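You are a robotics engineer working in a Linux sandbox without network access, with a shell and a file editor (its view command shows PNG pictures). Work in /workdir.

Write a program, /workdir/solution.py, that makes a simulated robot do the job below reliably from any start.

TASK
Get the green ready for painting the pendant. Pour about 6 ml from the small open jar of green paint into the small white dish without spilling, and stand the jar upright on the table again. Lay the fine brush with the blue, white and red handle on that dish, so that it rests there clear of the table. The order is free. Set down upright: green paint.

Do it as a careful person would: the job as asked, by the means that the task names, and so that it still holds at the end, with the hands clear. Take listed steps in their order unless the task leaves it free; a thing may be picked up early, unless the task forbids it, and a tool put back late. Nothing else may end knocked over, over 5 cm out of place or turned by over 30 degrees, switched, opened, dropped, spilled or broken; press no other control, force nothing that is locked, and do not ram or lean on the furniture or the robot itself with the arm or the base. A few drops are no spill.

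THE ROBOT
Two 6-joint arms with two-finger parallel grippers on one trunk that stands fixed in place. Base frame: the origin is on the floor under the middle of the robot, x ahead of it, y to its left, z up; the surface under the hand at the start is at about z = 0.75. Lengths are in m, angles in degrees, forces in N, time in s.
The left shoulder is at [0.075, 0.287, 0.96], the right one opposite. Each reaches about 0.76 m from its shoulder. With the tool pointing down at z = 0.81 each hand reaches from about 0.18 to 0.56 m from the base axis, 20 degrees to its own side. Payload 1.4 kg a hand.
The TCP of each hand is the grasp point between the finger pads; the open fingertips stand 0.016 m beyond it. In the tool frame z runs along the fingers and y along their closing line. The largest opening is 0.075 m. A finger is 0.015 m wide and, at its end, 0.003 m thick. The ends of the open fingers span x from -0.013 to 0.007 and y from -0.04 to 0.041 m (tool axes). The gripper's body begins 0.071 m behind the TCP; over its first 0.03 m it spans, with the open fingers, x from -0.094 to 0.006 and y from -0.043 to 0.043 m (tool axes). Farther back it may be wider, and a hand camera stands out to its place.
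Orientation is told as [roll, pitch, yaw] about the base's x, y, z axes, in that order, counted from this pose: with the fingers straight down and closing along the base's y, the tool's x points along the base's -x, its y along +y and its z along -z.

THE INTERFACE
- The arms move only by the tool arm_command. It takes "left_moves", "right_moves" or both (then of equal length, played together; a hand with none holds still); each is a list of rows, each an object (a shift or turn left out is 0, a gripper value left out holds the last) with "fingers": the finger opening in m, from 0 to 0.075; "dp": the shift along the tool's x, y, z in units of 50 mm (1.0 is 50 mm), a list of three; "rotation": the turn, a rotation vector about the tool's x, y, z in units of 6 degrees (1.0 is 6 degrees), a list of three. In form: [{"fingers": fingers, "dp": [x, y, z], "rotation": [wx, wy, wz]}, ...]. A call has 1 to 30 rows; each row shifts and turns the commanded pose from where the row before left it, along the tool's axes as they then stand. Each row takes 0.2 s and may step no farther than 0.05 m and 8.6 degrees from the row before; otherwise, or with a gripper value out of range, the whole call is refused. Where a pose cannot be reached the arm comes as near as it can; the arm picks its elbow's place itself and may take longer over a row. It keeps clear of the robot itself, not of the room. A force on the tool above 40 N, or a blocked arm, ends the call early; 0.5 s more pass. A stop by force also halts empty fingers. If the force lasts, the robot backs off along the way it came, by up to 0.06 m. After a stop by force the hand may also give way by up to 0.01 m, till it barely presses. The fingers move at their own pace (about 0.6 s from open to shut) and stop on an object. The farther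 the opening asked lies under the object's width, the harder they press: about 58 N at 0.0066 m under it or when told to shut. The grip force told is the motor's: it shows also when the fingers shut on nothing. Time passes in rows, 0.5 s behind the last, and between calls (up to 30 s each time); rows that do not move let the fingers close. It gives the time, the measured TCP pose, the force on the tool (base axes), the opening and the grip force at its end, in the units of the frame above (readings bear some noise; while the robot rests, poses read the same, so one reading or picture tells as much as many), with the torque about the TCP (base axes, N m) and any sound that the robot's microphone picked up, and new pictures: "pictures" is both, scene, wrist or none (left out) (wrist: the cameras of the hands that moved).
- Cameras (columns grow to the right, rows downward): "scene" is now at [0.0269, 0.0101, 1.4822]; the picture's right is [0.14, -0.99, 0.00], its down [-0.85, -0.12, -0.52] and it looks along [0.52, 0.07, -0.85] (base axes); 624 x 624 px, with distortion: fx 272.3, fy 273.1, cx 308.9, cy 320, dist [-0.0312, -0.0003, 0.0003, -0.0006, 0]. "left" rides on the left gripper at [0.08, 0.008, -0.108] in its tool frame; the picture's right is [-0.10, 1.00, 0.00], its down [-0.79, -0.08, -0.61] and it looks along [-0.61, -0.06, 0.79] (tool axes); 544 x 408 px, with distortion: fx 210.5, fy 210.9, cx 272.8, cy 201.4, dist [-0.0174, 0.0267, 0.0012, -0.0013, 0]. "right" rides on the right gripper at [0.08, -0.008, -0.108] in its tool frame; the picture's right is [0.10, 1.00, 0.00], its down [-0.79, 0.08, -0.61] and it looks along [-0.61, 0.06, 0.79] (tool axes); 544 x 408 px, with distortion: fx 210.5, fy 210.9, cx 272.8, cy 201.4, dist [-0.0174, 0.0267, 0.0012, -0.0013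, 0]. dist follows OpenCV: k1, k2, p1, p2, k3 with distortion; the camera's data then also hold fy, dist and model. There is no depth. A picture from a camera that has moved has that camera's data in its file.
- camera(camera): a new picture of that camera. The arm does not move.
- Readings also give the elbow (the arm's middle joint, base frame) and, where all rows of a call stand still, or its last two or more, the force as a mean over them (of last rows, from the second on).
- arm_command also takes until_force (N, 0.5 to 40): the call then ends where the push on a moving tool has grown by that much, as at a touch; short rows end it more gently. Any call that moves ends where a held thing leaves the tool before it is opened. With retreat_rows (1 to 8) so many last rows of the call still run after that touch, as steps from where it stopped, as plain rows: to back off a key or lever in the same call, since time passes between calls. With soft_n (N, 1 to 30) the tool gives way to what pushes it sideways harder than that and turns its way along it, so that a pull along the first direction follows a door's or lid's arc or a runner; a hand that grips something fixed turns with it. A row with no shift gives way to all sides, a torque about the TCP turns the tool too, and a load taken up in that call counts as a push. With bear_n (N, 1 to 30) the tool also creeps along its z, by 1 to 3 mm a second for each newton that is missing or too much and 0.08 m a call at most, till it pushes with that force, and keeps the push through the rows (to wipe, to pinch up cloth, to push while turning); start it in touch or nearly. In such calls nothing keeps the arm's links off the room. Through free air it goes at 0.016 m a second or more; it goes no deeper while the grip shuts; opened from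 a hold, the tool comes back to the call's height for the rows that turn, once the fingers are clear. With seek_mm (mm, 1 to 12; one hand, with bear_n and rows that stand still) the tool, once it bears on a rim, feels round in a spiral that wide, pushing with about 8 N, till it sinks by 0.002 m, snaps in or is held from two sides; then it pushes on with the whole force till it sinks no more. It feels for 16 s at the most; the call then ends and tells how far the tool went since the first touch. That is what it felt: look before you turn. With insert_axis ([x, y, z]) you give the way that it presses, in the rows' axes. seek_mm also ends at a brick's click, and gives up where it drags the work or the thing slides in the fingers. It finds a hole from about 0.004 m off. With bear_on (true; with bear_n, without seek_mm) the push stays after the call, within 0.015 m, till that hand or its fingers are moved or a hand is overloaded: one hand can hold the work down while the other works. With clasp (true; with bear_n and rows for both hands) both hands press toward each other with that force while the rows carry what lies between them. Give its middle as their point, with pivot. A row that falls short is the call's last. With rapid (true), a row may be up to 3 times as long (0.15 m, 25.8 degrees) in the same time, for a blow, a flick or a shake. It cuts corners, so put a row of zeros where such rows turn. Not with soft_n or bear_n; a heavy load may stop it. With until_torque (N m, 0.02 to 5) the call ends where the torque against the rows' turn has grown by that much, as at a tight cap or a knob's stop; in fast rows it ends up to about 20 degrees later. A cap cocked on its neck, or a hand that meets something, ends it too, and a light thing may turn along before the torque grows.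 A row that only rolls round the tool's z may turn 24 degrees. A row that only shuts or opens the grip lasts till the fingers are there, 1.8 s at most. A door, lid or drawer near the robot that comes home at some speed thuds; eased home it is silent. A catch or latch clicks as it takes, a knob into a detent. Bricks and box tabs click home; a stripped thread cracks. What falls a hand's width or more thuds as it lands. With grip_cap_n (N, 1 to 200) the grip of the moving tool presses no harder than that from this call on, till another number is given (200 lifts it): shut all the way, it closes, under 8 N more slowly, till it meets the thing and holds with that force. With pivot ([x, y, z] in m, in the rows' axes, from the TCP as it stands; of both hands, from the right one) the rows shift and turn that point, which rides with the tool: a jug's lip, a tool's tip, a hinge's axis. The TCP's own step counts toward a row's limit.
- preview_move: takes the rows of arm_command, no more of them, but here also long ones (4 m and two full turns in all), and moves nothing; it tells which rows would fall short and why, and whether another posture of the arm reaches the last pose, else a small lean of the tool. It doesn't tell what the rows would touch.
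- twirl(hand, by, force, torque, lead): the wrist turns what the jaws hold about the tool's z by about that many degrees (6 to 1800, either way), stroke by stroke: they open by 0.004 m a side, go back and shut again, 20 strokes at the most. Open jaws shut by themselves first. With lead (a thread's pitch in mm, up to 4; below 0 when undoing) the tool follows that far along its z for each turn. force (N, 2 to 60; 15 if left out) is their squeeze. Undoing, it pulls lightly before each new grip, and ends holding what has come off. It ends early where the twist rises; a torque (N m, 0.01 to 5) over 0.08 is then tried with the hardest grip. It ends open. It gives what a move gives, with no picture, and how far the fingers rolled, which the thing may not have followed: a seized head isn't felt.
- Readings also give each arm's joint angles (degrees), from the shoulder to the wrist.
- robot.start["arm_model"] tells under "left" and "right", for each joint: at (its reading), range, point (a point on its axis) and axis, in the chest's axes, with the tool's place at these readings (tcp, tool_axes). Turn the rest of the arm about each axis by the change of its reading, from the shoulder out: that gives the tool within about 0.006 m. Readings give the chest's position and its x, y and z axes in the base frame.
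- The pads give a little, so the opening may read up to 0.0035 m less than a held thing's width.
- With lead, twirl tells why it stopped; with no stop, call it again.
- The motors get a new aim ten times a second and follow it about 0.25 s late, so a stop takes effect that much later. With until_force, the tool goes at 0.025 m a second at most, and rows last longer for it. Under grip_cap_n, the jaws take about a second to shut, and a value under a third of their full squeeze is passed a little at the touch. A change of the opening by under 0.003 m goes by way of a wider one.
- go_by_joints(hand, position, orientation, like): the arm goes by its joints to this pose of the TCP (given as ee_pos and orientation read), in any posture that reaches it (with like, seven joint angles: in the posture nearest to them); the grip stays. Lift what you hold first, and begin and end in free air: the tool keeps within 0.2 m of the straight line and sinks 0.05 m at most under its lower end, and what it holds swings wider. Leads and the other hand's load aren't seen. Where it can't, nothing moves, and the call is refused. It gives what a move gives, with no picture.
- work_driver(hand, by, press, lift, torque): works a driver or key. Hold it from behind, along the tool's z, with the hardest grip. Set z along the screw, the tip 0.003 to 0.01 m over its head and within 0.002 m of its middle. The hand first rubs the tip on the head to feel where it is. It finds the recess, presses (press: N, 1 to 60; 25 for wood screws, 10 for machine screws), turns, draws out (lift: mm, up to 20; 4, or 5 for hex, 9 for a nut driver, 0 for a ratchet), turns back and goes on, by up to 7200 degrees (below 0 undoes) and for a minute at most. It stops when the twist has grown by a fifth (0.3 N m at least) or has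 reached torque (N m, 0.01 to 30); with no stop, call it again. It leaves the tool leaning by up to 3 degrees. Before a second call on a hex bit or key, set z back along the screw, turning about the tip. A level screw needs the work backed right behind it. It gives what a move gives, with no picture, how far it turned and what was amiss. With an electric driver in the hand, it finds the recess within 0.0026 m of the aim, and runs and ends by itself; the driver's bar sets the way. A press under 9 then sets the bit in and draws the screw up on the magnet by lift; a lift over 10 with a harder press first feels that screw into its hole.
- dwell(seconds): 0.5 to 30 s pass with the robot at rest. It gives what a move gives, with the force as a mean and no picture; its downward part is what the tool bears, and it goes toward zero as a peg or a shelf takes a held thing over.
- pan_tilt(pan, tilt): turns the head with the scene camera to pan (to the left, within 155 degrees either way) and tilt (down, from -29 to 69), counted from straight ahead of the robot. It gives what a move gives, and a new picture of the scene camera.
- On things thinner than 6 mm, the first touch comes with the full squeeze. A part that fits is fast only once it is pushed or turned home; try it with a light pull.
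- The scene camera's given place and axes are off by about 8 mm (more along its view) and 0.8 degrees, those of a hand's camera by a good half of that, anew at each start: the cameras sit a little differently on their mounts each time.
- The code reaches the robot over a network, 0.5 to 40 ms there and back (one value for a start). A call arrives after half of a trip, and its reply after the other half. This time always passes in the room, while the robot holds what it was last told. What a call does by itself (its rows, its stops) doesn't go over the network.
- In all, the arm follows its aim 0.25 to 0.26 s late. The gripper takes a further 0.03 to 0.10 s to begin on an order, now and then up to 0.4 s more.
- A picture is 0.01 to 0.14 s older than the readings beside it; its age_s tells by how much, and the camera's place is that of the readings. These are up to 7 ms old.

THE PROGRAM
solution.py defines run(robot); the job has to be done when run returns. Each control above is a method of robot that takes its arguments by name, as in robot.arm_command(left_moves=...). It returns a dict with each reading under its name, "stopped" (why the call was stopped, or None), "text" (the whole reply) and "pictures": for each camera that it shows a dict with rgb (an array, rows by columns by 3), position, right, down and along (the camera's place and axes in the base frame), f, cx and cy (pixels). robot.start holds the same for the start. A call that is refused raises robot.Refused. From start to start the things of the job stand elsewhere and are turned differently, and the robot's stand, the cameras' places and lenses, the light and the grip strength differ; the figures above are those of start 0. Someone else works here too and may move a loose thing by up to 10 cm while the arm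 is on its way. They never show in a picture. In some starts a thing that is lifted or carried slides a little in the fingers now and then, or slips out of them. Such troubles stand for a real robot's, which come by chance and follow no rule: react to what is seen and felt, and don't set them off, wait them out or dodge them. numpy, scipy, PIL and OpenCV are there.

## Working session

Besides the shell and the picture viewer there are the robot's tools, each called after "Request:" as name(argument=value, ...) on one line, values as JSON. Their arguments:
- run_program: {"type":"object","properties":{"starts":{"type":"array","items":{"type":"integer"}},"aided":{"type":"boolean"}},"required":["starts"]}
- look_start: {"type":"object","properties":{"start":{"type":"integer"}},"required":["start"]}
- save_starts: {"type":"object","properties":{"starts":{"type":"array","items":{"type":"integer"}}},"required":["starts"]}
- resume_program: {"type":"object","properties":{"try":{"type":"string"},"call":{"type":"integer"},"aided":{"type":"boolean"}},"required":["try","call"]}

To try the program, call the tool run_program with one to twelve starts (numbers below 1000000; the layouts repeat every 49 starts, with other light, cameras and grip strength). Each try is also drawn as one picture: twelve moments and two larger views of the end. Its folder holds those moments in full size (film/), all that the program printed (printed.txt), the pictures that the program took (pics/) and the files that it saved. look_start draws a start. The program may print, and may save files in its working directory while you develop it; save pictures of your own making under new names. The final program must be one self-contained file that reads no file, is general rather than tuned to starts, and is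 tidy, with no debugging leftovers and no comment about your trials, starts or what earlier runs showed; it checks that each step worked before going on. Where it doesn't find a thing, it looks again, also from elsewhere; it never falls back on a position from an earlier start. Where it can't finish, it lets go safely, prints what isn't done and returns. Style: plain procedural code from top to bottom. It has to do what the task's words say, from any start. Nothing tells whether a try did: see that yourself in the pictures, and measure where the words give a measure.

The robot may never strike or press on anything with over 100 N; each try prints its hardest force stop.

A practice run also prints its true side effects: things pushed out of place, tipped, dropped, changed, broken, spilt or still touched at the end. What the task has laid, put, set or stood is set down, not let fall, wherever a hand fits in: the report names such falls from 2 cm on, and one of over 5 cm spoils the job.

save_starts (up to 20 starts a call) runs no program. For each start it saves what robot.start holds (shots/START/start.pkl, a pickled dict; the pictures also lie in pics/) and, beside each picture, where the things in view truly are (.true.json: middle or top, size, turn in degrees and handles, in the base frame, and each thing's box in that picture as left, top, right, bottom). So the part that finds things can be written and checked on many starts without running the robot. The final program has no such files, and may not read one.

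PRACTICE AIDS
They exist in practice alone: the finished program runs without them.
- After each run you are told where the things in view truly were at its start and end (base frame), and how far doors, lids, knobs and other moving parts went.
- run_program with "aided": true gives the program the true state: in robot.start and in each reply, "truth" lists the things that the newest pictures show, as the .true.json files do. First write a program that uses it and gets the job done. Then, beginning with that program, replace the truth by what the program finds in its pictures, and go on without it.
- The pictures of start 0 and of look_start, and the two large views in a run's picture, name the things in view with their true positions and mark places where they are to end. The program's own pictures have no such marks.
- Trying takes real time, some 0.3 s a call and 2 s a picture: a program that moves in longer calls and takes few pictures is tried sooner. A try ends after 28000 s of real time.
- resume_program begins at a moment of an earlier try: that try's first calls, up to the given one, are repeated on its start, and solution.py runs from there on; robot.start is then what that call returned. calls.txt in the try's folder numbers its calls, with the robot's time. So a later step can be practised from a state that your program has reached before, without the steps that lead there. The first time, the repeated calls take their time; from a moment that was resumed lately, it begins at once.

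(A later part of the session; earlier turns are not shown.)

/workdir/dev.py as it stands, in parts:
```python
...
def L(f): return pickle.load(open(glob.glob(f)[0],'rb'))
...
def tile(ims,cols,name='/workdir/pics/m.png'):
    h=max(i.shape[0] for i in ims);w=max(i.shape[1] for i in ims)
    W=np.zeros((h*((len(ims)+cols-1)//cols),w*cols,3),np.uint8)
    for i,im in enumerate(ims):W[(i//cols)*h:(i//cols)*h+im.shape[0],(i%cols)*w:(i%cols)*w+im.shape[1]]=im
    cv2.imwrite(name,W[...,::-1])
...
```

```bash
cd /workdir && cat src/d_fit.py src/e_move.py
```

```text
# ---------------------------------------------------------------- measuring with a hand's camera

def along_outline(corners, count):
    """Evenly spaced pixels on a polyline, and the normals on its left."""
    sides = np.diff(corners, axis=0)
    lengths = np.maximum(np.linalg.norm(sides, axis=1), 1e-9)
    ends = np.cumsum(lengths)
    at = (np.arange(count) + 0.5) / count * ends[-1]
    side = np.searchsorted(ends, at)
    way = sides[side] / lengths[side, None]
    return corners[side + 1] - way * (ends[side] - at)[:, None], way[:, ::-1] * [1, -1]


def edge_steps(image, pixels, normals, reach):
    """How much higher the image is just inside an outline than just outside it."""
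    inside, outside = sample(image, np.array([pixels - reach * normals, pixels + reach * normals]))
    return inside - outside


def fit(score, guess, spread, reaches):
    """The parameters near a guess that make score(parameters, reach) greatest, from coarse to fine."""
    for reach in reaches:
        simplex = guess + np.vstack([np.zeros(len(guess)), np.diag(spread) * reach])
        result = minimize(lambda values: -score(values, reach), guess, method="Nelder-Mead",
                          options={"initial_simplex": simplex, "xatol": 5e-5, "fatol": 1e-3})
        guess = result.x
    return guess, -result.fun


def across_view(picture, half, step):
    """Shifts on a grid at right angles to the camera's view."""
    steps = np.arange(-half, half + step / 2, step)
    return [a * picture["right"] + b * picture["down"] for a in steps for b in steps]


def fit_fingers(picture, opening):
    """How far the camera sits from its told place, from the fingers' outline; all in tool axes."""
    dark = -np.log(cv2.GaussianBlur(picture["rgb"].astype(np.float32).mean(-1), (0, 0), 0.7) + 15)

    def score(shift, reach):
        steps = []
        for side in (1, -1):
            corners = (np.array(FINGER_OUTLINE) + [0, opening / 2, 0]) * [1, side, 1]
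            pixels, normals = along_outline(project(picture, corners - shift), 90)
            steps.append(edge_steps(dark, pixels, side * normals, reach))
        return np.tanh(np.array(steps) / 0.8).mean()

    guess = max(across_view(picture, 0.012, 0.002), key=lambda shift: score(shift, 3))
    return fit(score, guess, np.full(3, 0.001), (3, 1.5, 0.8))


def jar_outline(picture, middle, axis):
    """The outline of the jar's green: up one side, over the mouth, down the other side and round the foot."""
    foot = middle - axis * JAR_HEIGHT / 2
    side = unit(np.cross(foot - picture["position"], axis))
    camera_height = (picture["position"] - foot) @ axis
    points = []
    for sense in (1, -1):
        points += [(-sense * radius, 0, z) for z, radius in JAR_PROFILE[::sense]]
        z, radius = JAR_PROFILE[::sense][-1]
        angles = 180 - np.arange(15, 181, 15) * np.sign(camera_height - z)
        points += [sense * radius * heading(angle) + z * UP for angle in angles]
    return project(picture, foot + np.array(points) @ [side, np.cross(axis, side), axis])


def jar_colour(picture, distance):
    """How green each pixel is; the orange stripe on the jar's label counts as the green above and below it."""
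    red, green, blue = np.moveaxis(cv2.GaussianBlur(picture["rgb"].astype(np.float32), (0, 0), 0.6), -1, 0)
    colour = np.maximum(green - np.maximum(red, blue), 0)
    stripe = np.ones((round(0.008 * picture["f"] / distance) | 1, 1))
    return np.where(blue < 0.7 * red, cv2.morphologyEx(colour, cv2.MORPH_CLOSE, stripe), colour)


def fit_jar(picture, guess, axis, search):
    """Middle of the jar from its outline, and how well that fits (0 to 1)."""
    sight = guess - picture["position"]
    distance = np.linalg.norm(sight)
    frame = np.array([picture["right"], np.cross(unit(sight), picture["right"]), unit(sight)])
    shifts = np.array(across_view(picture, search, 0.003))
    green = jar_colour(picture, distance)
    green /= max(np.percentile(sample(green, project(picture, [guess + shifts])), 97), 20)

    def score(values, reach):
        outline = jar_outline(picture, guess + values[:3] @ frame, unit(axis + values[3] * frame[0]))
        pixels, normals = along_outline(outline, 120)
        edge = np.tanh(2 * edge_steps(green, pixels, normals, reach)).mean()
        outside = sample(green, np.array([pixels + (reach + extra) * normals for extra in (2, 4)]))
        return edge - np.clip(2 * outside.min(0) - 0.2, 0, 1).mean() - 5 * values[3] ** 2

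    fits = []
    for depth in (-0.16, 0, 0.16):
        starts = [np.array([*frame @ (shift + depth * sight), 0]) for shift in shifts]
        start = max(starts, key=lambda values: score(values, 4))
        fits.append(fit(score, start, np.array([0.0007, 0.0007, 0.003, 0.01]), (4, 2, 1)))
    fits = [(values, quality - 0.7 * abs(values[2]) / distance)
            for values, quality in fits if abs(values[2]) < distance / 3]
    values = max(fits, key=lambda entry: entry[1], default=(np.zeros(4), 0))[0]
    DEBUG["axis"] = unit(axis + values[3] * frame[0])
    return guess + values[:3] @ frame, score(values, 2.5)


def rim_outline(picture, middle, slope):
    angles = np.linspace(0, -2 * np.pi, 73)
    ring = np.stack([np.cos(angles), np.sin(angles)], -1) * DISH_RADIUS
    return project(picture, middle + np.column_stack([ring, ring @ slope]))


def fit_dish(picture, guess):
    """Middle of the dish's rim from its outline, and how well that fits (0 to 1)."""
    pale = np.log(cv2.GaussianBlur(picture["rgb"].astype(np.float32).min(-1), (0, 0), 0.7) + 60)

    def score(values, reach):
        outline = rim_outline(picture, guess + values[:3], values[3:])
        return np.tanh(edge_steps(pale, *along_outline(outline, 144), reach) / 0.5).mean() - values[3:] @ values[3:]

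    values, _ = fit(score, np.zeros(5), np.array([0.001, 0.001, 0.002, 0.01, 0.01]), (5, 2.5, 1, 1))
    DEBUG["slope"] = values[3:]
    return guess + values[:3], score(values, 2.5)


def paint_area(picture, dish):
    """Area (mm2) of the green pool in the dish."""
    floor = dish - UP * (RIM_Z - TABLE_Z - 0.006)
    grid = level_grid(floor, (DISH_RADIUS, DISH_RADIUS), 0.0005)
    green = (greenness(top_view(picture, grid)) > 0.25) & (gap(grid, floor) < DISH_RADIUS - 0.003)
    return ndimage.binary_opening(green & ~hidden(picture, grid), iterations=3).sum() * 0.25


# ---------------------------------------------------------------- moving

class Setback(Exception):
    """A step did not work; the scene has to be looked at afresh."""


def measured(job, hand):
    roll, pitch, yaw = job.reading[hand + "_orientation"]
    return np.array([*job.reading[hand + "_ee_pos"], yaw, -pitch, roll])


def shoulder(job, hand):
    return np.array(job.robot.start["arm_model"][hand]["point"][0]) + job.robot.start["chest position"]


def outward(job, hand, point):
    """Yaw from a shoulder toward a point."""
    return yaw_of(point[:3] - shoulder(job, hand))


def swing(job, hand, start, goal, spacing=0.15):
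    """Poses that lead on from a start to a goal round the shoulder, so that they stay within reach."""
    centre = shoulder(job, hand)
    ends = []
    for pose in (start, goal):
        out = outward(job, hand, pose)
        ends.append([out, gap(pose, centre), pose[2], wrap(pose[3] - out), pose[4], pose[5]])
    count = int(np.max(np.abs(np.subtract(*ends)) / [100, 1, 1, 200, 200, 200]) / spacing) + 1
    return [np.array([*at_height(centre + heading(out) * radius, z), out + twist, lean, roll])
            for out, radius, z, twist, lean, roll in np.linspace(*ends, count + 1)[1:]]


def rows_through(job, hand, poses, stride, turn):
    """Rows that lead the commanded pose through poses, by at most a stride and a turn each."""
    rows = []
    for pose, goal in zip([job.command[hand], *poses], poses):
        shift = to_tool(pose, goal[:3])
        rotation = Rotation.from_matrix(axes_of(pose).T @ axes_of(goal)).as_rotvec()
        count = int(max(np.linalg.norm(shift) / stride, np.degrees(np.linalg.norm(rotation)) / turn)) + 1
        for index in range(count):
            step = Rotation.from_rotvec(-rotation * index / count).apply(shift) / count
            rows.append({"dp": (step / 0.05).tolist(), "rotation": (np.degrees(rotation) / count / 6).tolist()})
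    return rows


def in_reach(job, hand, poses, spare=0.01):
    """Whether an arm can go through poses, with some length to spare."""
    poses = [moved(pose, spare * heading(outward(job, hand, pose))) for pose in poses]
    rows = rows_through(job, hand, swing(job, hand, job.command[hand], poses[0]) + poses[1:], 1.0, 180)
    return "every row is in reach" in job.robot.preview_move(**{hand + "_moves": rows})["text"]


def has_leeway(job, hand, poses, margin):
    """Whether poses stay in reach if they turn out farther, nearer, or closer to the trunk by a margin."""
    toward_trunk = [moved(pose, -margin * heading(0)) for pose in poses]
    return (in_reach(job, hand, poses, margin) and in_reach(job, hand, poses, -margin)
            and in_reach(job, hand, toward_trunk, 0))


def clears_plate(pose, margin):
    """Whether the hand's camera keeps off the robot's plate."""
    camera = from_tool(pose, CAMERA)
    return np.hypot(max(camera[0] - margin - PLATE_X, 0), max(camera[2] - PLATE_Z, 0)) > CAMERA_RADIUS + 0.012


def send_rows(job, hand, rows, **options):
    """Play rows, and check that the hand still has what it held."""
    job.reading = job.robot.arm_command(**{hand + "_moves": rows}, **options)
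    if job.held and job.held.hand == hand and job.reading[hand + "_width"] < 0.5 * job.held.width:
        name, job.held = job.held.name, None
        job.command[hand] = measured(job, hand)
        raise Setback(f"the {name} has left the fingers")


def move(job, hand, poses, stride=0.01, turn=5.0):
    """Lead a tool through poses; tell whether it got there."""
    rows = rows_through(job, hand, poses, stride, turn)
    for first in range(0, len(rows), 30):
        send_rows(job, hand, rows[first:first + 30])
        if job.reading["stopped"] or "out of reach" in job.reading["text"]:
            job.command[hand] = measured(job, hand)
            return False
    job.command[hand] = poses[-1]
    return True


def swing_to(job, hand, pose, stride=0.03):
    for _ in range(2):
        if move(job, hand, swing(job, hand, job.command[hand], pose), stride, 7):
            return
    raise Setback(f"the {hand} arm did not get where it was sent")


def nudge(job, hand, shift):
    return move(job, hand, [moved(job.command[hand], shift)])


def reach_for(job, hand, pose):
    """Move slowly to a pose, or as near to it as leaves the elbow a little bent."""
    for short in np.arange(0, 0.03, 0.002):
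        goal = moved(pose, -short * heading(outward(job, hand, pose)))
        if in_reach(job, hand, [goal], 0.004):
            move(job, hand, [goal], 0.004)
            return
    raise Setback(f"the {hand} arm does not reach so far")


def set_fingers(job, hand, opening):
    send_rows(job, hand, [{"fingers": opening}] * 3)
    return job.reading[hand + "_width"]


def lower_to_touch(job, hand):
    """Lower a tool in small steps till it stops following, and ease off till it barely presses."""
    heights, stalled = [measured(job, hand)[2]], 0
    for _ in range(22):
        if not nudge(job, hand, -TOUCH_STEP * UP) and job.reading["stopped"]:
            return
        heights.append(measured(job, hand)[2])
        stalled = stalled + 1 if heights[-2] - heights[-1] < 0.6 * TOUCH_STEP else 0
        push = job.reading[hand + "_ft_force"][2]
        steps = 2 if push > 5 else 3 if push > 2.5 else 5
        if len(heights) > steps and heights[-1 - steps] - heights[-1] < 0.6 * TOUCH_STEP:
            nudge(job, hand, max(stalled - 2, 1) * TOUCH_STEP * UP)
            return
    raise Setback(f"the {hand} hand met nothing on its way down")


def clear_of_hand(picture, pose, opening):
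    """The inner pixels of a hand's picture that its fingers and body leave free."""
    clear = np.pad(np.ones(picture["rgb"][1:-1, 1:-1].shape[:2], np.uint8), 1)
    finger = np.array(FINGER_OUTLINE + FINGER_ROOT) + [0, opening / 2, 0]
    body = np.array([[x, y, z] for x in (BODY_CORNER[0], FINGER_CORNER[0]) for y in (-0.06, 0.06)
                     for z in (BODY_CORNER[2], CAMERA[2] - 0.02)])
    for part in (finger, finger * [1, -1, 1], body):
        blank(clear, project(picture, pose[:3] + part @ axes_of(pose).T))
    return clear


def hand_picture(job, hand):
    send_rows(job, hand, [{"dp": [0, 0, 0]}], pictures="wrist")
    picture, pose = dict(job.reading["pictures"][hand]), measured(job, hand)
    picture["position"] = picture["position"] + axes_of(pose) @ job.camera_shift[hand]
    picture["clear"] = clear_of_hand(picture, pose, job.reading[hand + "_width"])
    return picture


def rise(job, hand):
    """Lift a hand out from among the things on the table, a little toward where the arm has most room."""
    for _ in range(3):
        pose = job.command[hand]
        if pose[2] > TRAVEL_Z - 0.03:
            return
        outward_by = np.interp(gap(pose, shoulder(job, hand)), [0.4, 0.7], [0.01, -0.03])
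        move(job, hand, [at_height(moved(pose, outward_by * heading(outward(job, hand, pose))), TRAVEL_Z - 0.02)])
    raise Setback(f"the {hand} hand cannot be lifted")


def park(job, hand):
    """Raise a hand and swing it aside, out of the head camera's view of the work."""
    rest = np.array([0.34, 0.44 * SIDE[hand], TABLE_Z + 0.27, 0, 50, 0])
    if np.linalg.norm(job.command[hand][:3] - rest[:3]) > 0.02:
        rise(job, hand)
        swing_to(job, hand, rest, 0.04)
        job.command[hand] = measured(job, hand)


def calibrate_camera(job, hand):
    """Find where a hand's camera sits on its mount, from the open fingers in its picture."""
    pose = measured(job, hand)
    picture = hand_picture(job, hand)
    picture["position"] = to_tool(pose, picture["position"])
    for key in ("right", "down", "along"):
        picture[key] = axes_of(pose).T @ picture[key]
    shift, quality = fit_fingers(picture, job.reading[hand + "_width"])
    LOG("camera", hand, shift, quality)
    if quality > 0.3 and np.linalg.norm(shift) < 0.02:
        job.camera_shift[hand] = shift


# ---------------------------------------------------------------- looking over the table

def views(job):
    """Pictures of the table, first from the head and then from the hands."""
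    for pan, tilt in ((0, 60), (20, 50), (-20, 69)):
        job.reading = job.robot.pan_tilt(pan=pan, tilt=tilt)
        yield job.reading["pictures"]["scene"]
    for (x, y, height, lean), hand in product(((0.32, 0.14, 0.2, -15), (0.42, 0.08, 0.25, 20)), reversed(SIDE)):
        set_fingers(job, hand, 0.075)
        swing_to(job, hand, np.array([x, y * SIDE[hand], TABLE_Z + height, 0, lean, 0]))
        picture = hand_picture(job, hand)
        del picture["clear"]  # in so wide a search, nothing behind the hand counts as possibly there
        park(job, hand)
        yield picture


def survey(job, needed):
    """Clear the view and find the dish, and with it the brush, or the jar and the free parts of the table."""
    for hand in SIDE:
        park(job, hand)
    seen = job.seen = dict.fromkeys(("dish", "jar", "brush"))
    for picture in views(job):
        if seen["dish"] is None:
            seen["dish"] = search_dish(picture, at_height(WORK_MIDDLE, RIM_Z), WORK_HALF)
        if seen["dish"] is None:
            continue
        if needed == "brush":
            seen["brush"] = search_brush(picture, WORK_MIDDLE, WORK_HALF, seen["dish"])
        else:
            seen["jar"] = search_jar(picture, WORK_MIDDLE, WORK_HALF, seen["dish"])
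        if seen["jar"] is not None:
            job.room = free_room(picture, job.grid, seen["jar"])
        if seen[needed] is not None:
            return picture
    raise Setback("cannot find the " + ("dish" if seen["dish"] is None else needed))


def room_at(job, point):
    return job.room.flat[gap(job.grid, point).argmin()]
```

```bash
cd /workdir && cat src/f_jar.py
```

```text
# ---------------------------------------------------------------- taking the jar and standing it up

def jar_grip(jar, yaw, lean):
    """The pose that holds the jar as low down as the camera under the hand allows."""
    foot = jar - UP * JAR_HEIGHT / 2
    depth = np.interp(lean, [52, 58], [0.006, 0.002])
    pose = pose_with(FINGER_CORNER, foot + 0.005 * UP + depth * heading(yaw), yaw, lean)
    clearance = CAMERA_RADIUS + np.interp(lean, [55, 62], [0.005, 0])
    return moved(pose, UP * max(0, foot[2] + clearance - from_tool(pose, CAMERA)[2]))


def facing_pose(jar, yaw, lean):
    return at_height(backed(jar_grip(jar, yaw, lean), 0.1), TRAVEL_Z - 0.01)


def crowding(job, pose):
    """How badly the fingers and the camera crowd other things at a pose near the table."""
    tips = [from_tool(pose, FINGER_TIP + [0, side * 0.033, 0]) for side in (1, -1)]
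    cost = sum(max(0, 0.02 - room_at(job, tip)) for tip in tips) * 60
    for distance in (0, 0.03):
        camera = from_tool(backed(pose, distance), CAMERA)
        if camera[2] - CAMERA_RADIUS < RIM_Z + 0.012:
            cost += max(0, 0.03 - room_at(job, camera)) * 10
            cost += max(0, DISH_RADIUS + 0.055 - gap(camera, job.seen["dish"])) * 300
    return cost


def can_grip(job, hand, jar, twist, lean):
    """Whether a hand can come from before the jar to a grip on it, with some room to spare."""
    yaw = outward(job, hand, jar) + twist
    path = [facing_pose(jar, yaw, lean), backed(jar_grip(jar, yaw, lean), 0.06), jar_grip(jar, yaw, lean)]
    if gap(jar, shoulder(job, hand)) > FAR:
        return in_reach(job, hand, path, 0.015 if twist else np.interp(lean, [48, 58, 61], [0.015, 0.01, -0.02]))
    return all(clears_plate(pose, 0.015) for pose in path) and has_leeway(job, hand, path, 0.02)


def choose_grip(job, hand, jar, liked):
    """(yaw, lean) of the least crowded grip on the jar that is in reach, near a liked twist; or None."""
    out = outward(job, hand, jar)
    leans, twists = JAR_LEANS[:3], range(-75, 76, 15)
    if gap(jar, shoulder(job, hand)) > FAR:
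        leans, twists = [lean for lean in JAR_LEANS if can_grip(job, hand, jar, 0, lean)], range(-45, 46, 15)
    grips = []
    for twist, lean in product(twists, leans):
        cost = abs(twist - liked) / 100 + abs(lean - 43) / 30 + 2 * (lean > POURING_LEAN)
        grips.append((cost + crowding(job, jar_grip(jar, out + twist, lean)), twist, lean))
    for cost, twist, lean in sorted(grips):
        if cost < 6 and can_grip(job, hand, jar, twist, lean):
            LOG("grip", hand, twist, lean, cost)
            return out + twist, lean
    return None


def look_at_jar(job, hand, guess, search, least=0.35):
    jar, quality = fit_jar(hand_picture(job, hand), guess, UP, search)
    LOG("fit_jar", jar, quality, "truth", TRUTH("green paint jar"))
    if quality < least or abs(jar[2] - JAR_Z) > 0.03:
        raise Setback("the jar is not standing where it was expected")
    return jar


def look_at_held_jar(job):
    """Measure where the jar sits in the fingers, and how far it has slid."""
    held = job.held
    picture = hand_picture(job, held.hand)
    pose = measured(job, held.hand)
    jar, quality = fit_jar(picture, from_tool(pose, held.middle), axes_of(pose) @ held.axis, 0.018)
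    if quality > 0.45:
        shift, sight = to_tool(pose, jar) - held.middle, unit(held.middle - CAMERA)
        held.slid += shift - sight * (shift @ sight)
        held.middle += shift
    LOG("held jar", to_tool(pose, jar), quality, np.linalg.norm(held.slid), "truth", TRUTH("green paint jar"))
    blank(picture["clear"], jar_outline(picture, from_tool(pose, held.middle), axes_of(pose) @ held.axis))
    return picture


def has_slid(job):
    return np.linalg.norm(job.held.slid) > SLIDE_LIMIT


def carrying_pose(job, pose):
    """The pose at the least height at which the held jar and the camera pass over what lies there."""
    jar, camera = from_tool(pose, job.held.middle), from_tool(pose, CAMERA)
    near_dish = (DISH_RADIUS + 0.06, DISH_RADIUS + 0.11)
    jar_z = job.held.stood[2] + max(np.interp(room_at(job, jar), [0.03, 0.05], [0.028, 0.02]),
                                    np.interp(gap(jar, job.seen["dish"]), near_dish, [0.044, 0]))
    camera_z = TABLE_Z + CAMERA_RADIUS + np.interp(gap(camera, job.seen["dish"]), near_dish, [0.044, 0.025])
    return moved(pose, UP * max(jar_z - jar[2], camera_z - camera[2]))


def carry_jar(job, goal, to_pour=False):
    """Carry the upright jar low, so that a slip does little harm, and look at it after each short leg."""
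    hand = job.held.hand
    path = [job.command[hand], *swing(job, hand, job.command[hand], goal, 0.02)]
    for first in range(0, len(path) - 1, 3):
        sag = np.clip(job.command[hand][2] - measured(job, hand)[2], 0, 0.02)
        stride = np.interp(gap(path[first], shoulder(job, hand)), [0.62, 0.7], [0.015, 0.005])
        move(job, hand, [moved(carrying_pose(job, pose), sag * UP) for pose in path[first:first + 4]], stride)
        look_at_held_jar(job)
        if to_pour and has_slid(job):
            raise Setback("the jar has slid in the fingers")


def face_jar(job, hand, grip):
    """Bring an open hand before the jar and find the jar with its camera."""
    set_fingers(job, hand, 0.065)
    swing_to(job, hand, facing_pose(job.seen["jar"], *grip))
    return look_at_jar(job, hand, job.seen["jar"], 0.036, 0.45)


def close_in(job, hand, jar, yaw, lean):
    """Bring the open fingers round the jar, looking at it after each move; tell where it is."""
    move(job, hand, [facing_pose(jar, yaw, lean), backed(jar_grip(jar, yaw, lean), 0.04)])
    jar = look_at_jar(job, hand, jar, 0.015)
    most_lean = JAR_LEANS[-1] if gap(jar, shoulder(job, hand)) > FAR else lean
    for attempt in range(6):
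        while lean < most_lean and not in_reach(job, hand, [jar_grip(jar, yaw, lean)]):
            lean += 1
        goal = jar_grip(jar, yaw, lean)
        miss = (goal - measured(job, hand))[:3]
        # Drawing back makes the soft arm sink, so a grip that is a little deep is left so.
        miss -= np.clip(miss @ heading(yaw), -0.004, 0) * heading(yaw)
        LOG("miss", miss, lean)
        if np.linalg.norm(miss) < 0.002 + 0.001 * attempt:
            return jar
        reach_for(job, hand, np.array([*job.command[hand][:3] + miss, *goal[3:]]))
        jar = jar + (look_at_jar(job, hand, jar, 0.012) - jar) / (1 + attempt / 2)
    raise Setback("the fingers did not get round the jar")


def take_jar(job, hand, grip):
    """Grip the jar and lift it a little."""
    jar = face_jar(job, hand, grip)
    grip = choose_grip(job, hand, jar, grip[0] - outward(job, hand, job.seen["jar"])) or grip
    jar = close_in(job, hand, jar, *grip)
    width = set_fingers(job, hand, 0.0)
    if not 0.018 < width < 0.034:
        raise Setback("the fingers did not close on the jar")
    pose = measured(job, hand)
    job.held = SimpleNamespace(name="jar", hand=hand, width=width, taken=pose, lean=pose[4], stood=jar,
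                               middle=to_tool(pose, jar) * [1, 0, 1], axis=axes_of(pose).T @ UP, slid=np.zeros(3))
    # The head's map of the table is off by as much as its place for the jar was.
    job.room = shifted(job.room, (job.seen["jar"] - jar) / MAP_CELL)
    LOG("GRIP", width, job.reading[hand + "_grasp_force"], job.held.middle, pose[4])
    reach_for(job, hand, moved(pose, 0.03 * UP - 0.008 * heading(pose[3])))
    look_at_held_jar(job)


def spot_costs(job, hands):
    """For each point of the table, how bad a place it is for the held jar.

    A good one is near, free and in easy reach of some hands; for a jar that has slid, nearness counts most.
    """
    held, grid = job.held, job.grid
    cost = gap(grid, from_tool(job.command[held.hand], held.middle))
    cost += 5 * np.maximum(0, 0.14 - gap(grid, job.seen["dish"]))
    if has_slid(job):
        return cost + 10 * np.maximum(0, 0.04 - job.room)
    for hand in hands:
        cost += 5 * np.maximum(0, np.abs(gap(grid, shoulder(job, hand)) - 0.48) - 0.13)
    return cost + 10 * np.maximum(0, 0.05 - job.room) + 0.3 * gap(grid, held.stood)


def standing_pose(job, hands):
    """The pose that stands the held jar on a good spot, or else where it stood."""
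    held, now = job.held, job.command[job.held.hand]
    put_back = pose_with(held.middle, held.stood, *held.taken[3:])
    if has_slid(job) and gap(now, put_back) < 0.03:
        return put_back
    cost = spot_costs(job, hands)
    for _ in range(40):
        spot = at_height(job.grid.reshape(-1, 3)[cost.argmin()], held.stood[2])
        for twist in (0, 20, -20, 40, -40):
            pose = pose_with(held.middle, spot, outward(job, held.hand, spot) + twist, held.lean)
            if crowding(job, pose) < 1 and in_reach(job, held.hand, [backed(pose, 0.06), pose]):
                LOG("stand at", spot, twist, cost.min(), room_at(job, spot))
                return pose
        cost[gap(job.grid, spot) < 0.025] = np.inf
    return put_back


def lower_jar(job, hands):
    """Carry the held jar to a free spot and lower it till it touches; tell where it is then."""
    held, hand = job.held, job.held.hand
    pose = standing_pose(job, hands)
    if gap(pose, job.command[hand]) > 0.03:
        carry_jar(job, pose)
    move(job, hand, [at_height(pose, min(pose[2] + 0.016, job.command[hand][2]))])
    lower_to_touch(job, hand)
    LOG("STAND", from_tool(measured(job, hand), held.middle), "dz", from_tool(measured(job, hand), held.middle)[2] - held.stood[2])
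    return from_tool(measured(job, hand), held.middle)


def stand_jar(job, hands):
    """Set the held jar down on the bare table, let go, draw back and see that it stands."""
    hand = job.held.hand
    jar = lower_jar(job, hands)
    for _ in range(2):
        if jar[2] > job.held.stood[2] + 0.004:  # something lies under it
            job.room = np.minimum(job.room, gap(job.grid, jar) - 0.025)
            nudge(job, hand, 0.03 * UP)
            jar = lower_jar(job, hands)
    set_fingers(job, hand, 0.06)
    job.held = None
    rise(job, hand)
    look_at_jar(job, hand, jar, 0.015)


# ---------------------------------------------------------------- pouring

def pouring_pose(job, held, dish, way, tilt):
    """The pose that holds the jar tilted forward, its lip over the dish once paint can run.

    The jar tips across the arm's plane, where the wrist has the range for it.
    """
    roll, roll_from, short = way
    centre, out, lean = shoulder(job, held.hand), outward(job, held.hand, dish), held.lean - tilt
    radius = max(gap(dish, centre) - np.interp(tilt, [50, 72], [short, 0]), np.interp(tilt, [20, 60], [0.39, 0.2]))
    place = at_height(centre + radius * heading(out), dish[2] + np.interp(tilt, [0, 45, 70], [0.065, 0.06, 0.035]))
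    lip = held.middle + axes_of([0, 0, 0, 0, held.lean, 0]).T @ JAR_LIP
    wrist_ahead = from_tool(pose_with(lip, np.zeros(3), 0, lean), WRIST)[0]
    roll = np.interp(tilt, [roll_from, 45 + roll_from / 2], [0, SIDE[held.hand] * roll])
    twist = yaw_of(heading(roll) * [np.cos(np.radians(lean)), 1, 0])
    twist += np.degrees(np.arcsin(np.clip(wrist_ahead * heading(twist)[1] / radius, -1, 1)))
    pose = pose_with(lip, place, out + twist, lean)
    return moved(pose, UP * max(0, dish[2] + 0.005 - from_tool(pose, BODY_CORNER)[2]))


def tilting_path(job, held, dish, way, first, last):
    tilts = np.linspace(first, last, int(abs(last - first) / 10) + 2)
    return [pouring_pose(job, held, dish, way, tilt) for tilt in tilts]


def watching_pose(job, held, dish, way):
    """A pose from which the hand's camera sees the dish past the jar."""
    pose = pouring_pose(job, held, dish, way, WATCH_TILT)
    return moved(pose, 0.02 * UP + 0.05 * heading(pose[3]))


def choose_way(job, held, dish):
    """The best way of pouring that is in reach, with a margin if it can be; or None."""
    for margins in ((0.01, -0.015), (0,)):
        for way in WAYS:
            path = tilting_path(job, held, dish, way, 0, WATCH_TILT) + [watching_pose(job, held, dish, way)]
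            path += tilting_path(job, held, dish, way, WATCH_TILT, PLANNED_TILT)
            if all(in_reach(job, held.hand, path, margin) for margin in margins):
                LOG("way", held.hand, way, margins)
                return way
    return None


def look_at_dish(job, picture):
    """Note where the dish is in a hand's picture, and tell how far that is from where it was last seen."""
    expected = job.seen["dish"]
    rough = search_dish(picture, expected, (0.14, 0.14), 0.15)
    dish, quality = fit_dish(picture, expected if rough is None else rough)
    LOG("fit_dish", dish, quality, np.degrees(DEBUG["slope"]), "truth", TRUTH("mixing dish"))
    if quality < 0.5 or abs(dish[2] - RIM_Z) > 0.03:
        raise Setback("the dish is not where it was expected")
    job.seen["dish"] = dish
    return gap(dish, expected)


def tilt_jar(job, dish, way, goal, turn=5.5):
    held = job.held
    for _ in range(2):
        path = tilting_path(job, held, dish, way, held.lean - job.command[held.hand][4], goal)
        if move(job, held.hand, path, 0.012, turn):
            return


def watch_dish(job, way):
    """Look at the dish past the half-tilted jar, note where it is, and tell the area of the paint in it."""
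    move(job, job.held.hand, [watching_pose(job, job.held, job.seen["dish"], way)])
    picture = look_at_held_jar(job)
    look_at_dish(job, picture)
    LOG("AREA", paint_area(picture, job.seen["dish"]))
    return paint_area(picture, job.seen["dish"])


def bring_over_dish(job):
    """Bring the jar, half tilted, over the dish; tell the way to pour and the area of the paint there."""
    held = job.held
    for _ in range(3):
        expected = job.seen["dish"]
        carry_jar(job, pouring_pose(job, held, expected, WAYS[0], 0), to_pour=True)
        way = choose_way(job, held, expected)
        if way is None:
            break
        tilt_jar(job, expected, way, WATCH_TILT)
        pool = watch_dish(job, way)
        path = tilting_path(job, held, job.seen["dish"], way, WATCH_TILT, PLANNED_TILT)
        if gap(job.seen["dish"], expected) < 0.04 and in_reach(job, held.hand, path, 0):
            return way, pool
        tilt_jar(job, expected, way, 0)
    raise Setback(f"the {held.hand} arm cannot pour where the dish stands")


def ready_to_pour(job):
    """Whether, at a last look, the dish is still under the jar and the jar has kept its place in the fingers."""
    dish, quality = fit_dish(look_at_held_jar(job), job.seen["dish"])
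    LOG("BRIM", dish - job.seen["dish"], quality)
    return quality > 0.3 and gap(dish, job.seen["dish"]) < 0.015 and not has_slid(job)


def pour(job):
    """Pour from the held jar till the pool in the dish is as large as it should be."""
    way, pool = bring_over_dish(job)
    for tilt in POUR_TILTS:
        if pool > 0.88 * POOL_AREA or has_slid(job):
            break
        tilt_jar(job, job.seen["dish"], way, BRIM_TILT)
        if not ready_to_pour(job):
            break
        tilt_jar(job, job.seen["dish"], way, tilt, 2.2)
        job.reading = job.robot.dwell(seconds=5)
        LOG("POUR", job.held.lean, job.held.lean - measured(job, job.held.hand)[4], hand_picture(job, job.held.hand) and TRUTH("green paint jar"), TRUTH("mixing dish"))
        tilt_jar(job, job.seen["dish"], way, WATCH_TILT)
        job.reading = job.robot.dwell(seconds=3)
        pool = watch_dish(job, way)
    tilt_jar(job, job.seen["dish"], way, 0)
    if pool < 0.6 * POOL_AREA:
        raise Setback("too little paint is in the dish")


def pouring_hands(job):
    """The hands that can pour where the dish stands, the nearer one first."""
    jar, dish = job.seen["jar"], job.seen["dish"]
    middle = to_tool(jar_grip(jar, 0, 45), jar)
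    hands = sorted(SIDE, key=lambda hand: gap(dish, shoulder(job, hand)))
    return [hand for hand in hands if choose_way(job, SimpleNamespace(hand=hand, lean=45, middle=middle), dish)]


def choose_hand(job, pourers):
    """A hand and its grip on the jar: one that can go on to pour, else the one that reaches the jar best."""
    liked = (0, 15, -15, 30, -30)[job.attempt % 5]  # a new attempt comes from a new side
    grips = {}
    for hand in dict.fromkeys([*pourers, *SIDE]):
        grip = choose_grip(job, hand, job.seen["jar"], liked)
        if grip and hand in pourers and grip[1] < POURING_LEAN:
            return hand, grip
        if grip:
            grips[hand] = grip
    if not grips:
        raise Setback("no arm reaches the jar")
    return min(grips.items(), key=lambda entry: gap(job.seen["jar"], shoulder(job, entry[0])))


def do_pouring(job):
    """Take the jar and pour; a jar that is too far off for that is first stood nearer."""
    for _ in range(3):
        survey(job, "jar")
        pourers = pouring_hands(job)
        if not pourers:
            raise Setback("no arm can pour where the dish stands")
        hand, grip = choose_hand(job, pourers)
        take_jar(job, hand, grip)
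        if hand in pourers and job.held.lean < POURING_LEAN + 1 and job.held.width > 0.025 and not has_slid(job):
            pour(job)
            return
        stand_jar(job, [hand] if hand in pourers else [hand, pourers[0]])
    raise Setback("no hand got a hold on the jar that is fit for pouring")


def do_standing(job):
    """Stand the jar up; if it is out of the hand already, see that it stands."""
    if job.held:
        stand_jar(job, [job.held.hand])
    else:
        survey(job, "jar")
        face_jar(job, *choose_hand(job, []))
```

```bash
cd /workdir && cat src/g_brush.py src/h_run.py; cat t24.py; cat harness.py; cat summ.sh; cat dev.py
```

```text
# ---------------------------------------------------------------- the brush

def brush_pose(place, yaw, lean, tip):
    """The pose with the fingertips at a place, leaning along a level brush and tipped about it."""
    roll, pitch, yaw = Rotation.from_euler("yxz", [-lean, tip, yaw], degrees=True).as_euler("xyz", degrees=True)
    return pose_with(FINGER_TIP, place, yaw, -pitch, roll)


def over_brush(pose):
    """From a pose at the brush, one above it for a first look."""
    return moved(pose, np.interp(pose[0] - PLATE_X, [0.07, 0.11], [0.12, 0.07]) * UP)


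def over_dish(pose):
    """From a pose at the dish, the one above it from which the camera sees the whole rim."""
    return moved(pose, 0.04 * UP + 0.02 * heading(pose[3]))


def laying_pose(job, hand, lean, start, dish, margin):
    """A pose in reach that has the brush, taken at a lean, level across the dish; or None."""
    twist_now = wrap(start[3] - outward(job, hand, start))
    choices = [(twist, 0) for twist in range(-90, 91, 30)]
    choices += [(twist, tip) for twist in (-80, 80) for tip in range(10, 51, 10)]
    for twist, tip in sorted(choices, key=lambda choice: abs(choice[0] - twist_now) + 8 * choice[1]):
        pose = brush_pose(dish, outward(job, hand, dish) + twist, lean, -np.sign(twist) * tip)
        path = [*swing(job, hand, start, over_dish(pose)), moved(pose, -0.01 * UP)]
        if clears_plate(pose, margin) and has_leeway(job, hand, path, margin):
            LOG("lay", hand, twist, tip, margin)
            return pose
    return None


def choose_brush_grip(job, hands, margins, middle, along):
    """A hand, and its yaw, lean and tip, with which the brush can be taken from above and laid on the dish."""
    for hand in hands:
        set_fingers(job, hand, BRUSH_OPENING)
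    for margin, (lean, tip) in product(margins, BRUSH_GRIPS):
        choices = []
        for hand, yaw in product(hands, (along, along + 180)):
            pose, twist = brush_pose(middle, yaw, lean, tip), abs(wrap(yaw - outward(job, hand, middle)))
            if twist > 115 or (hand, lean, tip) in job.missed or not clears_plate(pose, margin):
                continue
            turned = [brush_pose(middle, yaw + turn, lean, tip) for turn in (-200 * margin, 200 * margin)]
            if has_leeway(job, hand, [*map(over_brush, turned), moved(pose, -0.01 * UP)], margin):
                laying = laying_pose(job, hand, lean, over_brush(pose), job.seen["dish"], margin)
                if laying is not None:
                    cost = abs(laying[5]) + gap(middle, shoulder(job, hand)) + twist / 1000
                    choices.append((cost, hand, (yaw, lean, tip)))
        if choices:
            LOG("brush grip", margin, min(choices))
            return min(choices)[1:]
    job.missed.clear()
    raise Setback("no arm reaches both the brush and the dish")


def look_at_brush(job, hand, middle, yaw, within=0.03):
    """Middle and yaw of the brush, which has to lie near the given ones."""
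    yaws = yaw + np.arange(-12, 12.1, 1.0)
    found = search_brush(hand_picture(job, hand), middle, (0.13, 0.13), job.seen["dish"], 0.001, yaws)
    LOG("truth", TRUTH("fine paint brush"))
    if found is None or gap(found[0], middle) > within:
        raise Setback("the brush is not where it was expected")
    return found


def face_brush(job):
    """Bring a hand over the brush and find it with that hand's camera; tell the hand, the middle and the grip."""
    middle, along = job.seen["brush"]
    hand, (yaw, lean, tip) = choose_brush_grip(job, list(SIDE), BRUSH_MARGINS, middle, along)
    swing_to(job, hand, over_brush(brush_pose(middle, yaw, lean, tip)))
    set_fingers(job, hand, 0.05)
    middle, yaw = look_at_brush(job, hand, middle, yaw, 0.06)
    set_fingers(job, hand, BRUSH_OPENING)
    pose = brush_pose(middle, yaw, lean, tip)
    if tip or not has_leeway(job, hand, [over_brush(pose), pose], CLOSE_MARGINS[0]):
        hand, (yaw, lean, tip) = choose_brush_grip(job, [hand], CLOSE_MARGINS, middle, yaw)
        swing_to(job, hand, over_brush(brush_pose(middle, yaw, lean, tip)))
    return hand, middle, (yaw, lean, tip)


def take_brush(job):
    """Come down over the middle of the brush, feel for the table, grip and lift."""
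    hand, middle, (yaw, lean, tip) = face_brush(job)
    move(job, hand, [brush_pose(middle + 0.025 * UP, yaw, lean, tip)])
    sightings = [middle]
    for attempt in range(3):
        middle, yaw = look_at_brush(job, hand, middle, yaw)
        sightings.append(middle)
        if attempt and abs((middle - from_tool(measured(job, hand), FINGER_TIP)) @ heading(yaw + 90)) < 0.0025:
            break
        goal = brush_pose(middle + 0.016 * UP, yaw, lean, tip)
        move(job, hand, [moved(goal, (job.command[hand] - measured(job, hand))[:3])])
    lower_to_touch(job, hand)
    pose = measured(job, hand)
    table = min(from_tool(pose, FINGER_CORNER * [side, 1, 1])[2] for side in (1, -1))
    middle, yaw = look_at_brush(job, hand, at_height(middle, table + BRUSH_RADIUS), yaw)
    middle = at_height(np.median([*sightings, middle], axis=0), middle[2])
    LOG("brush in tool", to_tool(pose, middle), yaw - pose[3])
    width = set_fingers(job, hand, 0.0)
    if not 0.0015 < width < 0.009:
        job.missed.add((hand, lean, tip))
        raise Setback("the fingers did not close on the brush")
    job.held = SimpleNamespace(name="brush", hand=hand, width=width, taken=pose, lean=lean,
                               middle=to_tool(pose, middle) * [1, 0, 1])
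    rise(job, hand)


def bring_brush_over_dish(job):
    """Carry the held brush to just above the dish, and follow the dish if it has been moved; tell the pose."""
    held, hand = job.held, job.held.hand
    for _ in range(4):
        dish = job.seen["dish"]
        poses = (laying_pose(job, hand, held.lean, job.command[hand], dish, margin) for margin in BRUSH_MARGINS)
        pose = next((pose for pose in poses if pose is not None), None)
        if pose is None:
            break
        swing_to(job, hand, over_dish(pose), 0.02)
        if look_at_dish(job, hand_picture(job, hand)) < 0.03:
            move(job, hand, [pose_with(held.middle, job.seen["dish"] + 0.02 * UP, *pose[3:])])
            if look_at_dish(job, hand_picture(job, hand)) < 0.02:
                return pose
            rise(job, hand)
    raise Setback(f"the {hand} arm does not reach the dish")


def lay_brush(job):
    """Lower the held brush on to the rim of the dish, let go and see that it rests there."""
    held, hand = job.held, job.held.hand
    pose, dish = bring_brush_over_dish(job), job.seen["dish"]
    LOG("truth", TRUTH("fine paint brush"))
    nudge(job, hand, dish + 0.01 * UP - from_tool(measured(job, hand), held.middle))
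    lower_to_touch(job, hand)
    LOG("brush over rim", from_tool(measured(job, hand), held.middle) - dish)
    set_fingers(job, hand, 0.012)
    set_fingers(job, hand, 0.018)
    job.held = None
    move(job, hand, [moved(backed(job.command[hand], 0.02), 0.04 * UP)], 0.006)
    set_fingers(job, hand, 0.07)
    look_at_brush(job, hand, dish + BRUSH_RADIUS * UP, yaw_of(axes_of(pose)[:, 1]) + 90, RESTING_GAP)
    LOG("LAID", DEBUG["brush"][1] - dish)


def do_brush(job):
    """Lay the brush on the dish, unless it is seen to rest there."""
    picture = survey(job, "brush")
    if gap(seen_on(picture, job.seen["brush"][0], RIM_Z), job.seen["dish"]) > RESTING_GAP:
        take_brush(job)
        lay_brush(job)


# ---------------------------------------------------------------- the job

def let_go(job):
    """Set down whatever is held, open the hands and take them clear."""
    if job.held and job.held.name == "jar":
        stand_jar(job, [job.held.hand])
    elif job.held:
        swing_to(job, job.held.hand, moved(job.held.taken, 0.06 * UP), 0.02)
        move(job, job.held.hand, [moved(job.held.taken, 0.01 * UP)])
        lower_to_touch(job, job.held.hand)
        job.held = None
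    for hand in SIDE:
        set_fingers(job, hand, min(job.reading[hand + "_width"] + 0.025, 0.07))
        park(job, hand)


def carry_out(job, step):
    """Try a step till it has worked; tell whether it has."""
    for attempt in range(TRIES):
        job.attempt = attempt
        try:
            if attempt or (job.held and step is not do_standing):
                let_go(job)
            step(job)
            return True
        except (Setback, job.robot.Refused) as trouble:
            print("Setback:", trouble)
    return False


def run(robot):
    job = SimpleNamespace(robot=robot, reading=robot.start, command={}, camera_shift={}, held=None, seen={},
                          grid=level_grid(WORK_MIDDLE, WORK_HALF, MAP_CELL), room=None, missed=set(), attempt=0)
    for hand in SIDE:
        job.command[hand], job.camera_shift[hand] = measured(job, hand), np.zeros(3)
    for hand in SIDE:
        park(job, hand)
        calibrate_camera(job, hand)
    for name, step in (("pouring the paint", do_pouring), ("standing the jar upright", do_standing),
                       ("laying the brush on the dish", do_brush), ("taking the hands clear", let_go)):
        if not carry_out(job, step):
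            print("Not done:", name)
    LOG("FINAL", survey(job, "jar"), survey(job, "brush"))
exec(open('/workdir/dev.py').read())
ims=[];grid=level_grid(WORK_MIDDLE,WORK_HALF,MAP_CELL)
for d in sys.argv[1:]:
    r=L(f'/workdir/runs/{d}/c005_scene.pkl');P=r['pictures']['scene']
    dish=search_dish(P,at_height(WORK_MIDDLE,RIM_Z),WORK_HALF);jar=search_jar(P,WORK_MIDDLE,WORK_HALF,dish)
    room=free_room(P,grid,jar);v=top_view(P,grid)
    v[room==0]*=[1.3,.5,.5];v[room>0.05]*=[.8,1.3,.8]
    im=np.clip(v,0,255).astype(np.uint8)[::-1,::-1].copy();cv2.putText(im,d,(2,12),0,0.45,(255,255,0));ims.append(im)
tile(ims,3)


# ======== development harness ========
import pickle as _pickle, builtins as _builtins, time as _time
DEBUG = {}
_S = {"n": 0, "truth": {}, "t0": _time.time()}
def _fmt(v):
    if isinstance(v, (float, np.floating)): return "%.4g" % v
    if isinstance(v, (np.ndarray, list, tuple)): return "[" + " ".join(_fmt(round(float(x), 4)) if isinstance(x, (float, int, np.number)) else _fmt(x) for x in v) + "]"
    return str(v)
def LOG(*a):
    with open("log.txt", "a") as f: f.write(" ".join(_fmt(x) for x in a) + "\n")
def print(*a):
    LOG("PRINT", *a); _builtins.print(*a)
def TRUTH(name):
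    t = _S["truth"].get(name)
    return t and [t["centre"], t.get("yaw"), t.get("tilt")]
class _Wrap:
    def __init__(s, robot): s.r = robot; s.start = robot.start; s.Refused = robot.Refused; s.last = robot.start
    def __getattr__(s, name):
        def call(**kw):
            r = getattr(s.r, name)(**kw); _S["n"] += 1
            for t in r.get("truth") or []: _S["truth"][t["name"]] = t
            if "left_ee_pos" in r: s.last = r
            if name == "arm_command":
                h = "left" if "left_moves" in kw else "right"
                ex = [l for l in r["text"].split("\n") if not l.startswith(("left_", "right_", "chest", "head", "clock", "stops so")) and "joints allow" not in l]
                LOG("   #%d t=%.1f" % (_S["n"], r["clock"]), h[0] + ("P" if r.get("pictures") else ""), len(kw[h + "_moves"]), r[h + "_ee_pos"], r[h + "_orientation"], "F", r[h + "_ft_force"], "w", r[h + "_width"], r[h + "_grasp_force"], *(["!!"] + ex if ex else []))
            if name == "preview_move": LOG("      pv", list(kw)[0][0], r["text"][:150])
            if r.get("pictures"):
                keep = {k: v for k, v in s.last.items() if k not in ("pictures", "arm_model")}
                keep.update(pictures=r["pictures"], truth=r.get("truth"))
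                _pickle.dump(keep, open("c%03d_%s.pkl" % (_S["n"], list(r["pictures"])[0]), "wb"))
                if name != "arm_command": LOG("   #%d picture" % _S["n"], list(r["pictures"])[0])
            return r
        return call
_run = run
def run(robot):
    w = _Wrap(robot)
    try: _run(w)
    except Exception:
        import traceback; print(traceback.format_exc()[-900:])
    LOG("END calls", _S["n"], "clock", w.last["clock"], "real", _time.time() - _S["t0"])
for d in $(ls -d runs/$1_start* | sort -V); do echo "== $d"; grep -h "^GRIP\|^STAND\|^BRIM\|^POUR\|^AREA [1-9]\|^LAID\|^PRINT\|!!\|^END" $d/log.txt | sed 's/ \[[^]]*\] \[[^]]*\] F .*!!/ !!/; s/ hand out of reach, approached as far as the arm can//' | cut -c1-${2:-130}; done
import json,pickle,sys,time,glob
DEBUG={}
def LOG(*a):pass
def TRUTH(n):pass
for _f in sorted(glob.glob('/workdir/src/[a-y]_*.py')): exec(compile(open(_f).read(),_f,'exec'))
np.set_printoptions(precision=1,suppress=True,linewidth=170)
def L(f): return pickle.load(open(glob.glob(f)[0],'rb'))
def rpose(r,h):
    return np.array(r[h+'_ee_pos']),Rotation.from_euler('xyz',r[h+'_orientation'],degrees=True).as_matrix()@TOOL_DOWN
def intool(r,h):
    p,R=rpose(r,h);P=dict(r['pictures'][h]);P['position']=R.T@(P['position']-p)
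    for k in ['right','down','along']:P[k]=R.T@P[k]
    return P
def rays(P,uv):
    x=cv2.undistortPoints(np.array(uv,float).reshape(-1,1,2),np.array([[P['f'],0,P['cx']],[0,P['fy'],P['cy']],[0,0,1]]),P['dist'])[:,0]
    return np.c_[x,np.ones(len(x))]@np.array([P['right'],P['down'],P['along']])
def tile(ims,cols,name='/workdir/pics/m.png'):
    h=max(i.shape[0] for i in ims);w=max(i.shape[1] for i in ims)
    W=np.zeros((h*((len(ims)+cols-1)//cols),w*cols,3),np.uint8)
    for i,im in enumerate(ims):W[(i//cols)*h:(i//cols)*h+im.shape[0],(i%cols)*w:(i%cols)*w+im.shape[1]]=im
    cv2.imwrite(name,W[...,::-1])
import re
def cases(runs,key):
    """(name, calibrated picture, pose, reply, logged vector, log line) for each log line starting with key"""
    for d in sorted(glob.glob('/workdir/runs/'+runs)):
        sh={};n=None
        for l in open(d+'/log.txt'):
            m=re.match(r'camera (\w+) \[(.*?)\]',l)
            if m: sh[m[1]]=np.array(m[2].split(),float)
            m=re.match(r'\s+#(\d+) t=\S+ ([lr])P',l)
            if m: n=int(m[1]);h={'l':'left','r':'right'}[m[2]]
            if l.startswith(key):
                r=L(f'{d}/c{n:03d}_{h}.pkl');P=dict(r['pictures'][h]);o=r[h+'_orientation'];pose=np.array([*r[h+'_ee_pos'],o[2],-o[1],o[0]])
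                P['position']=P['position']+axes_of(pose)@sh[h];r['hand']=h
                m=re.search(r'\[([-\d.e ]+)\]',l)
                yield d.split('/')[-1].replace('_start','_')+'#%d'%n,P,pose,r,m and np.array(m[1].split(),float),l
def truth(r,n): return [t for t in r['truth'] if t['name']==n][0]
def crop_outline(P,out,name,half=45,sc=3):
    c=out.mean(0).round().astype(int);im=cv2.getRectSubPix(P['rgb'],(2*half+1,2*half+1),tuple(map(float,c)))
    im=cv2.resize(np.clip(im*1.4,0,255).astype(np.uint8),None,fx=sc,fy=sc,interpolation=cv2.INTER_CUBIC)
    cv2.polylines(im,[np.round(((out-c+half+.5)*sc-.5)*16).astype(np.int32)],True,(255,0,0),1,cv2.LINE_AA,4)
    im=im[::-1,::-1].copy();cv2.putText(im,name,(2,12),0,0.45,(255,255,0));return im
```

```bash
cd /workdir && ls runs | tail -20; ls runs/041_start42 | head -30; python - <<'E'
exec(open('/workdir/dev.py').read())
ims=[]
for d in ['041_start42','041_start48']:
    r=L(f'/workdir/runs/{d}/c005_scene.pkl');ims.append(r['pictures']['scene']['rgb'])
tile(ims,2,'/workdir/pics/m2.png')
E
python t24.py 041_start42 041_start48 039_start98
```

```text
039_start114
039_start119
039_start127
039_start128
039_start129
039_start150
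039_start98
040_start39
040_start40
040_start41
040_start42
040_start43
040_start44
040_start45
040_start46
040_start47
040_start48
041_start42
041_start48
042_start42
c002_left.pkl
c004_right.pkl
c005_scene.pkl
c050_right.pkl
c059_right.pkl
c096_scene.pkl
c143_right.pkl
c152_right.pkl
c189_scene.pkl
c233_right.pkl
c242_right.pkl
c279_scene.pkl
c324_right.pkl
c333_right.pkl
c370_scene.pkl
c413_right.pkl
c422_right.pkl
c459_scene.pkl
c504_right.pkl
c513_right.pkl
c550_scene.pkl
c595_right.pkl
c604_right.pkl
c639_scene.pkl
c674_right.pkl
c676_scene.pkl
c694_right.pkl
c700_right.pkl
c702_right.pkl
c712_right.pkl
```

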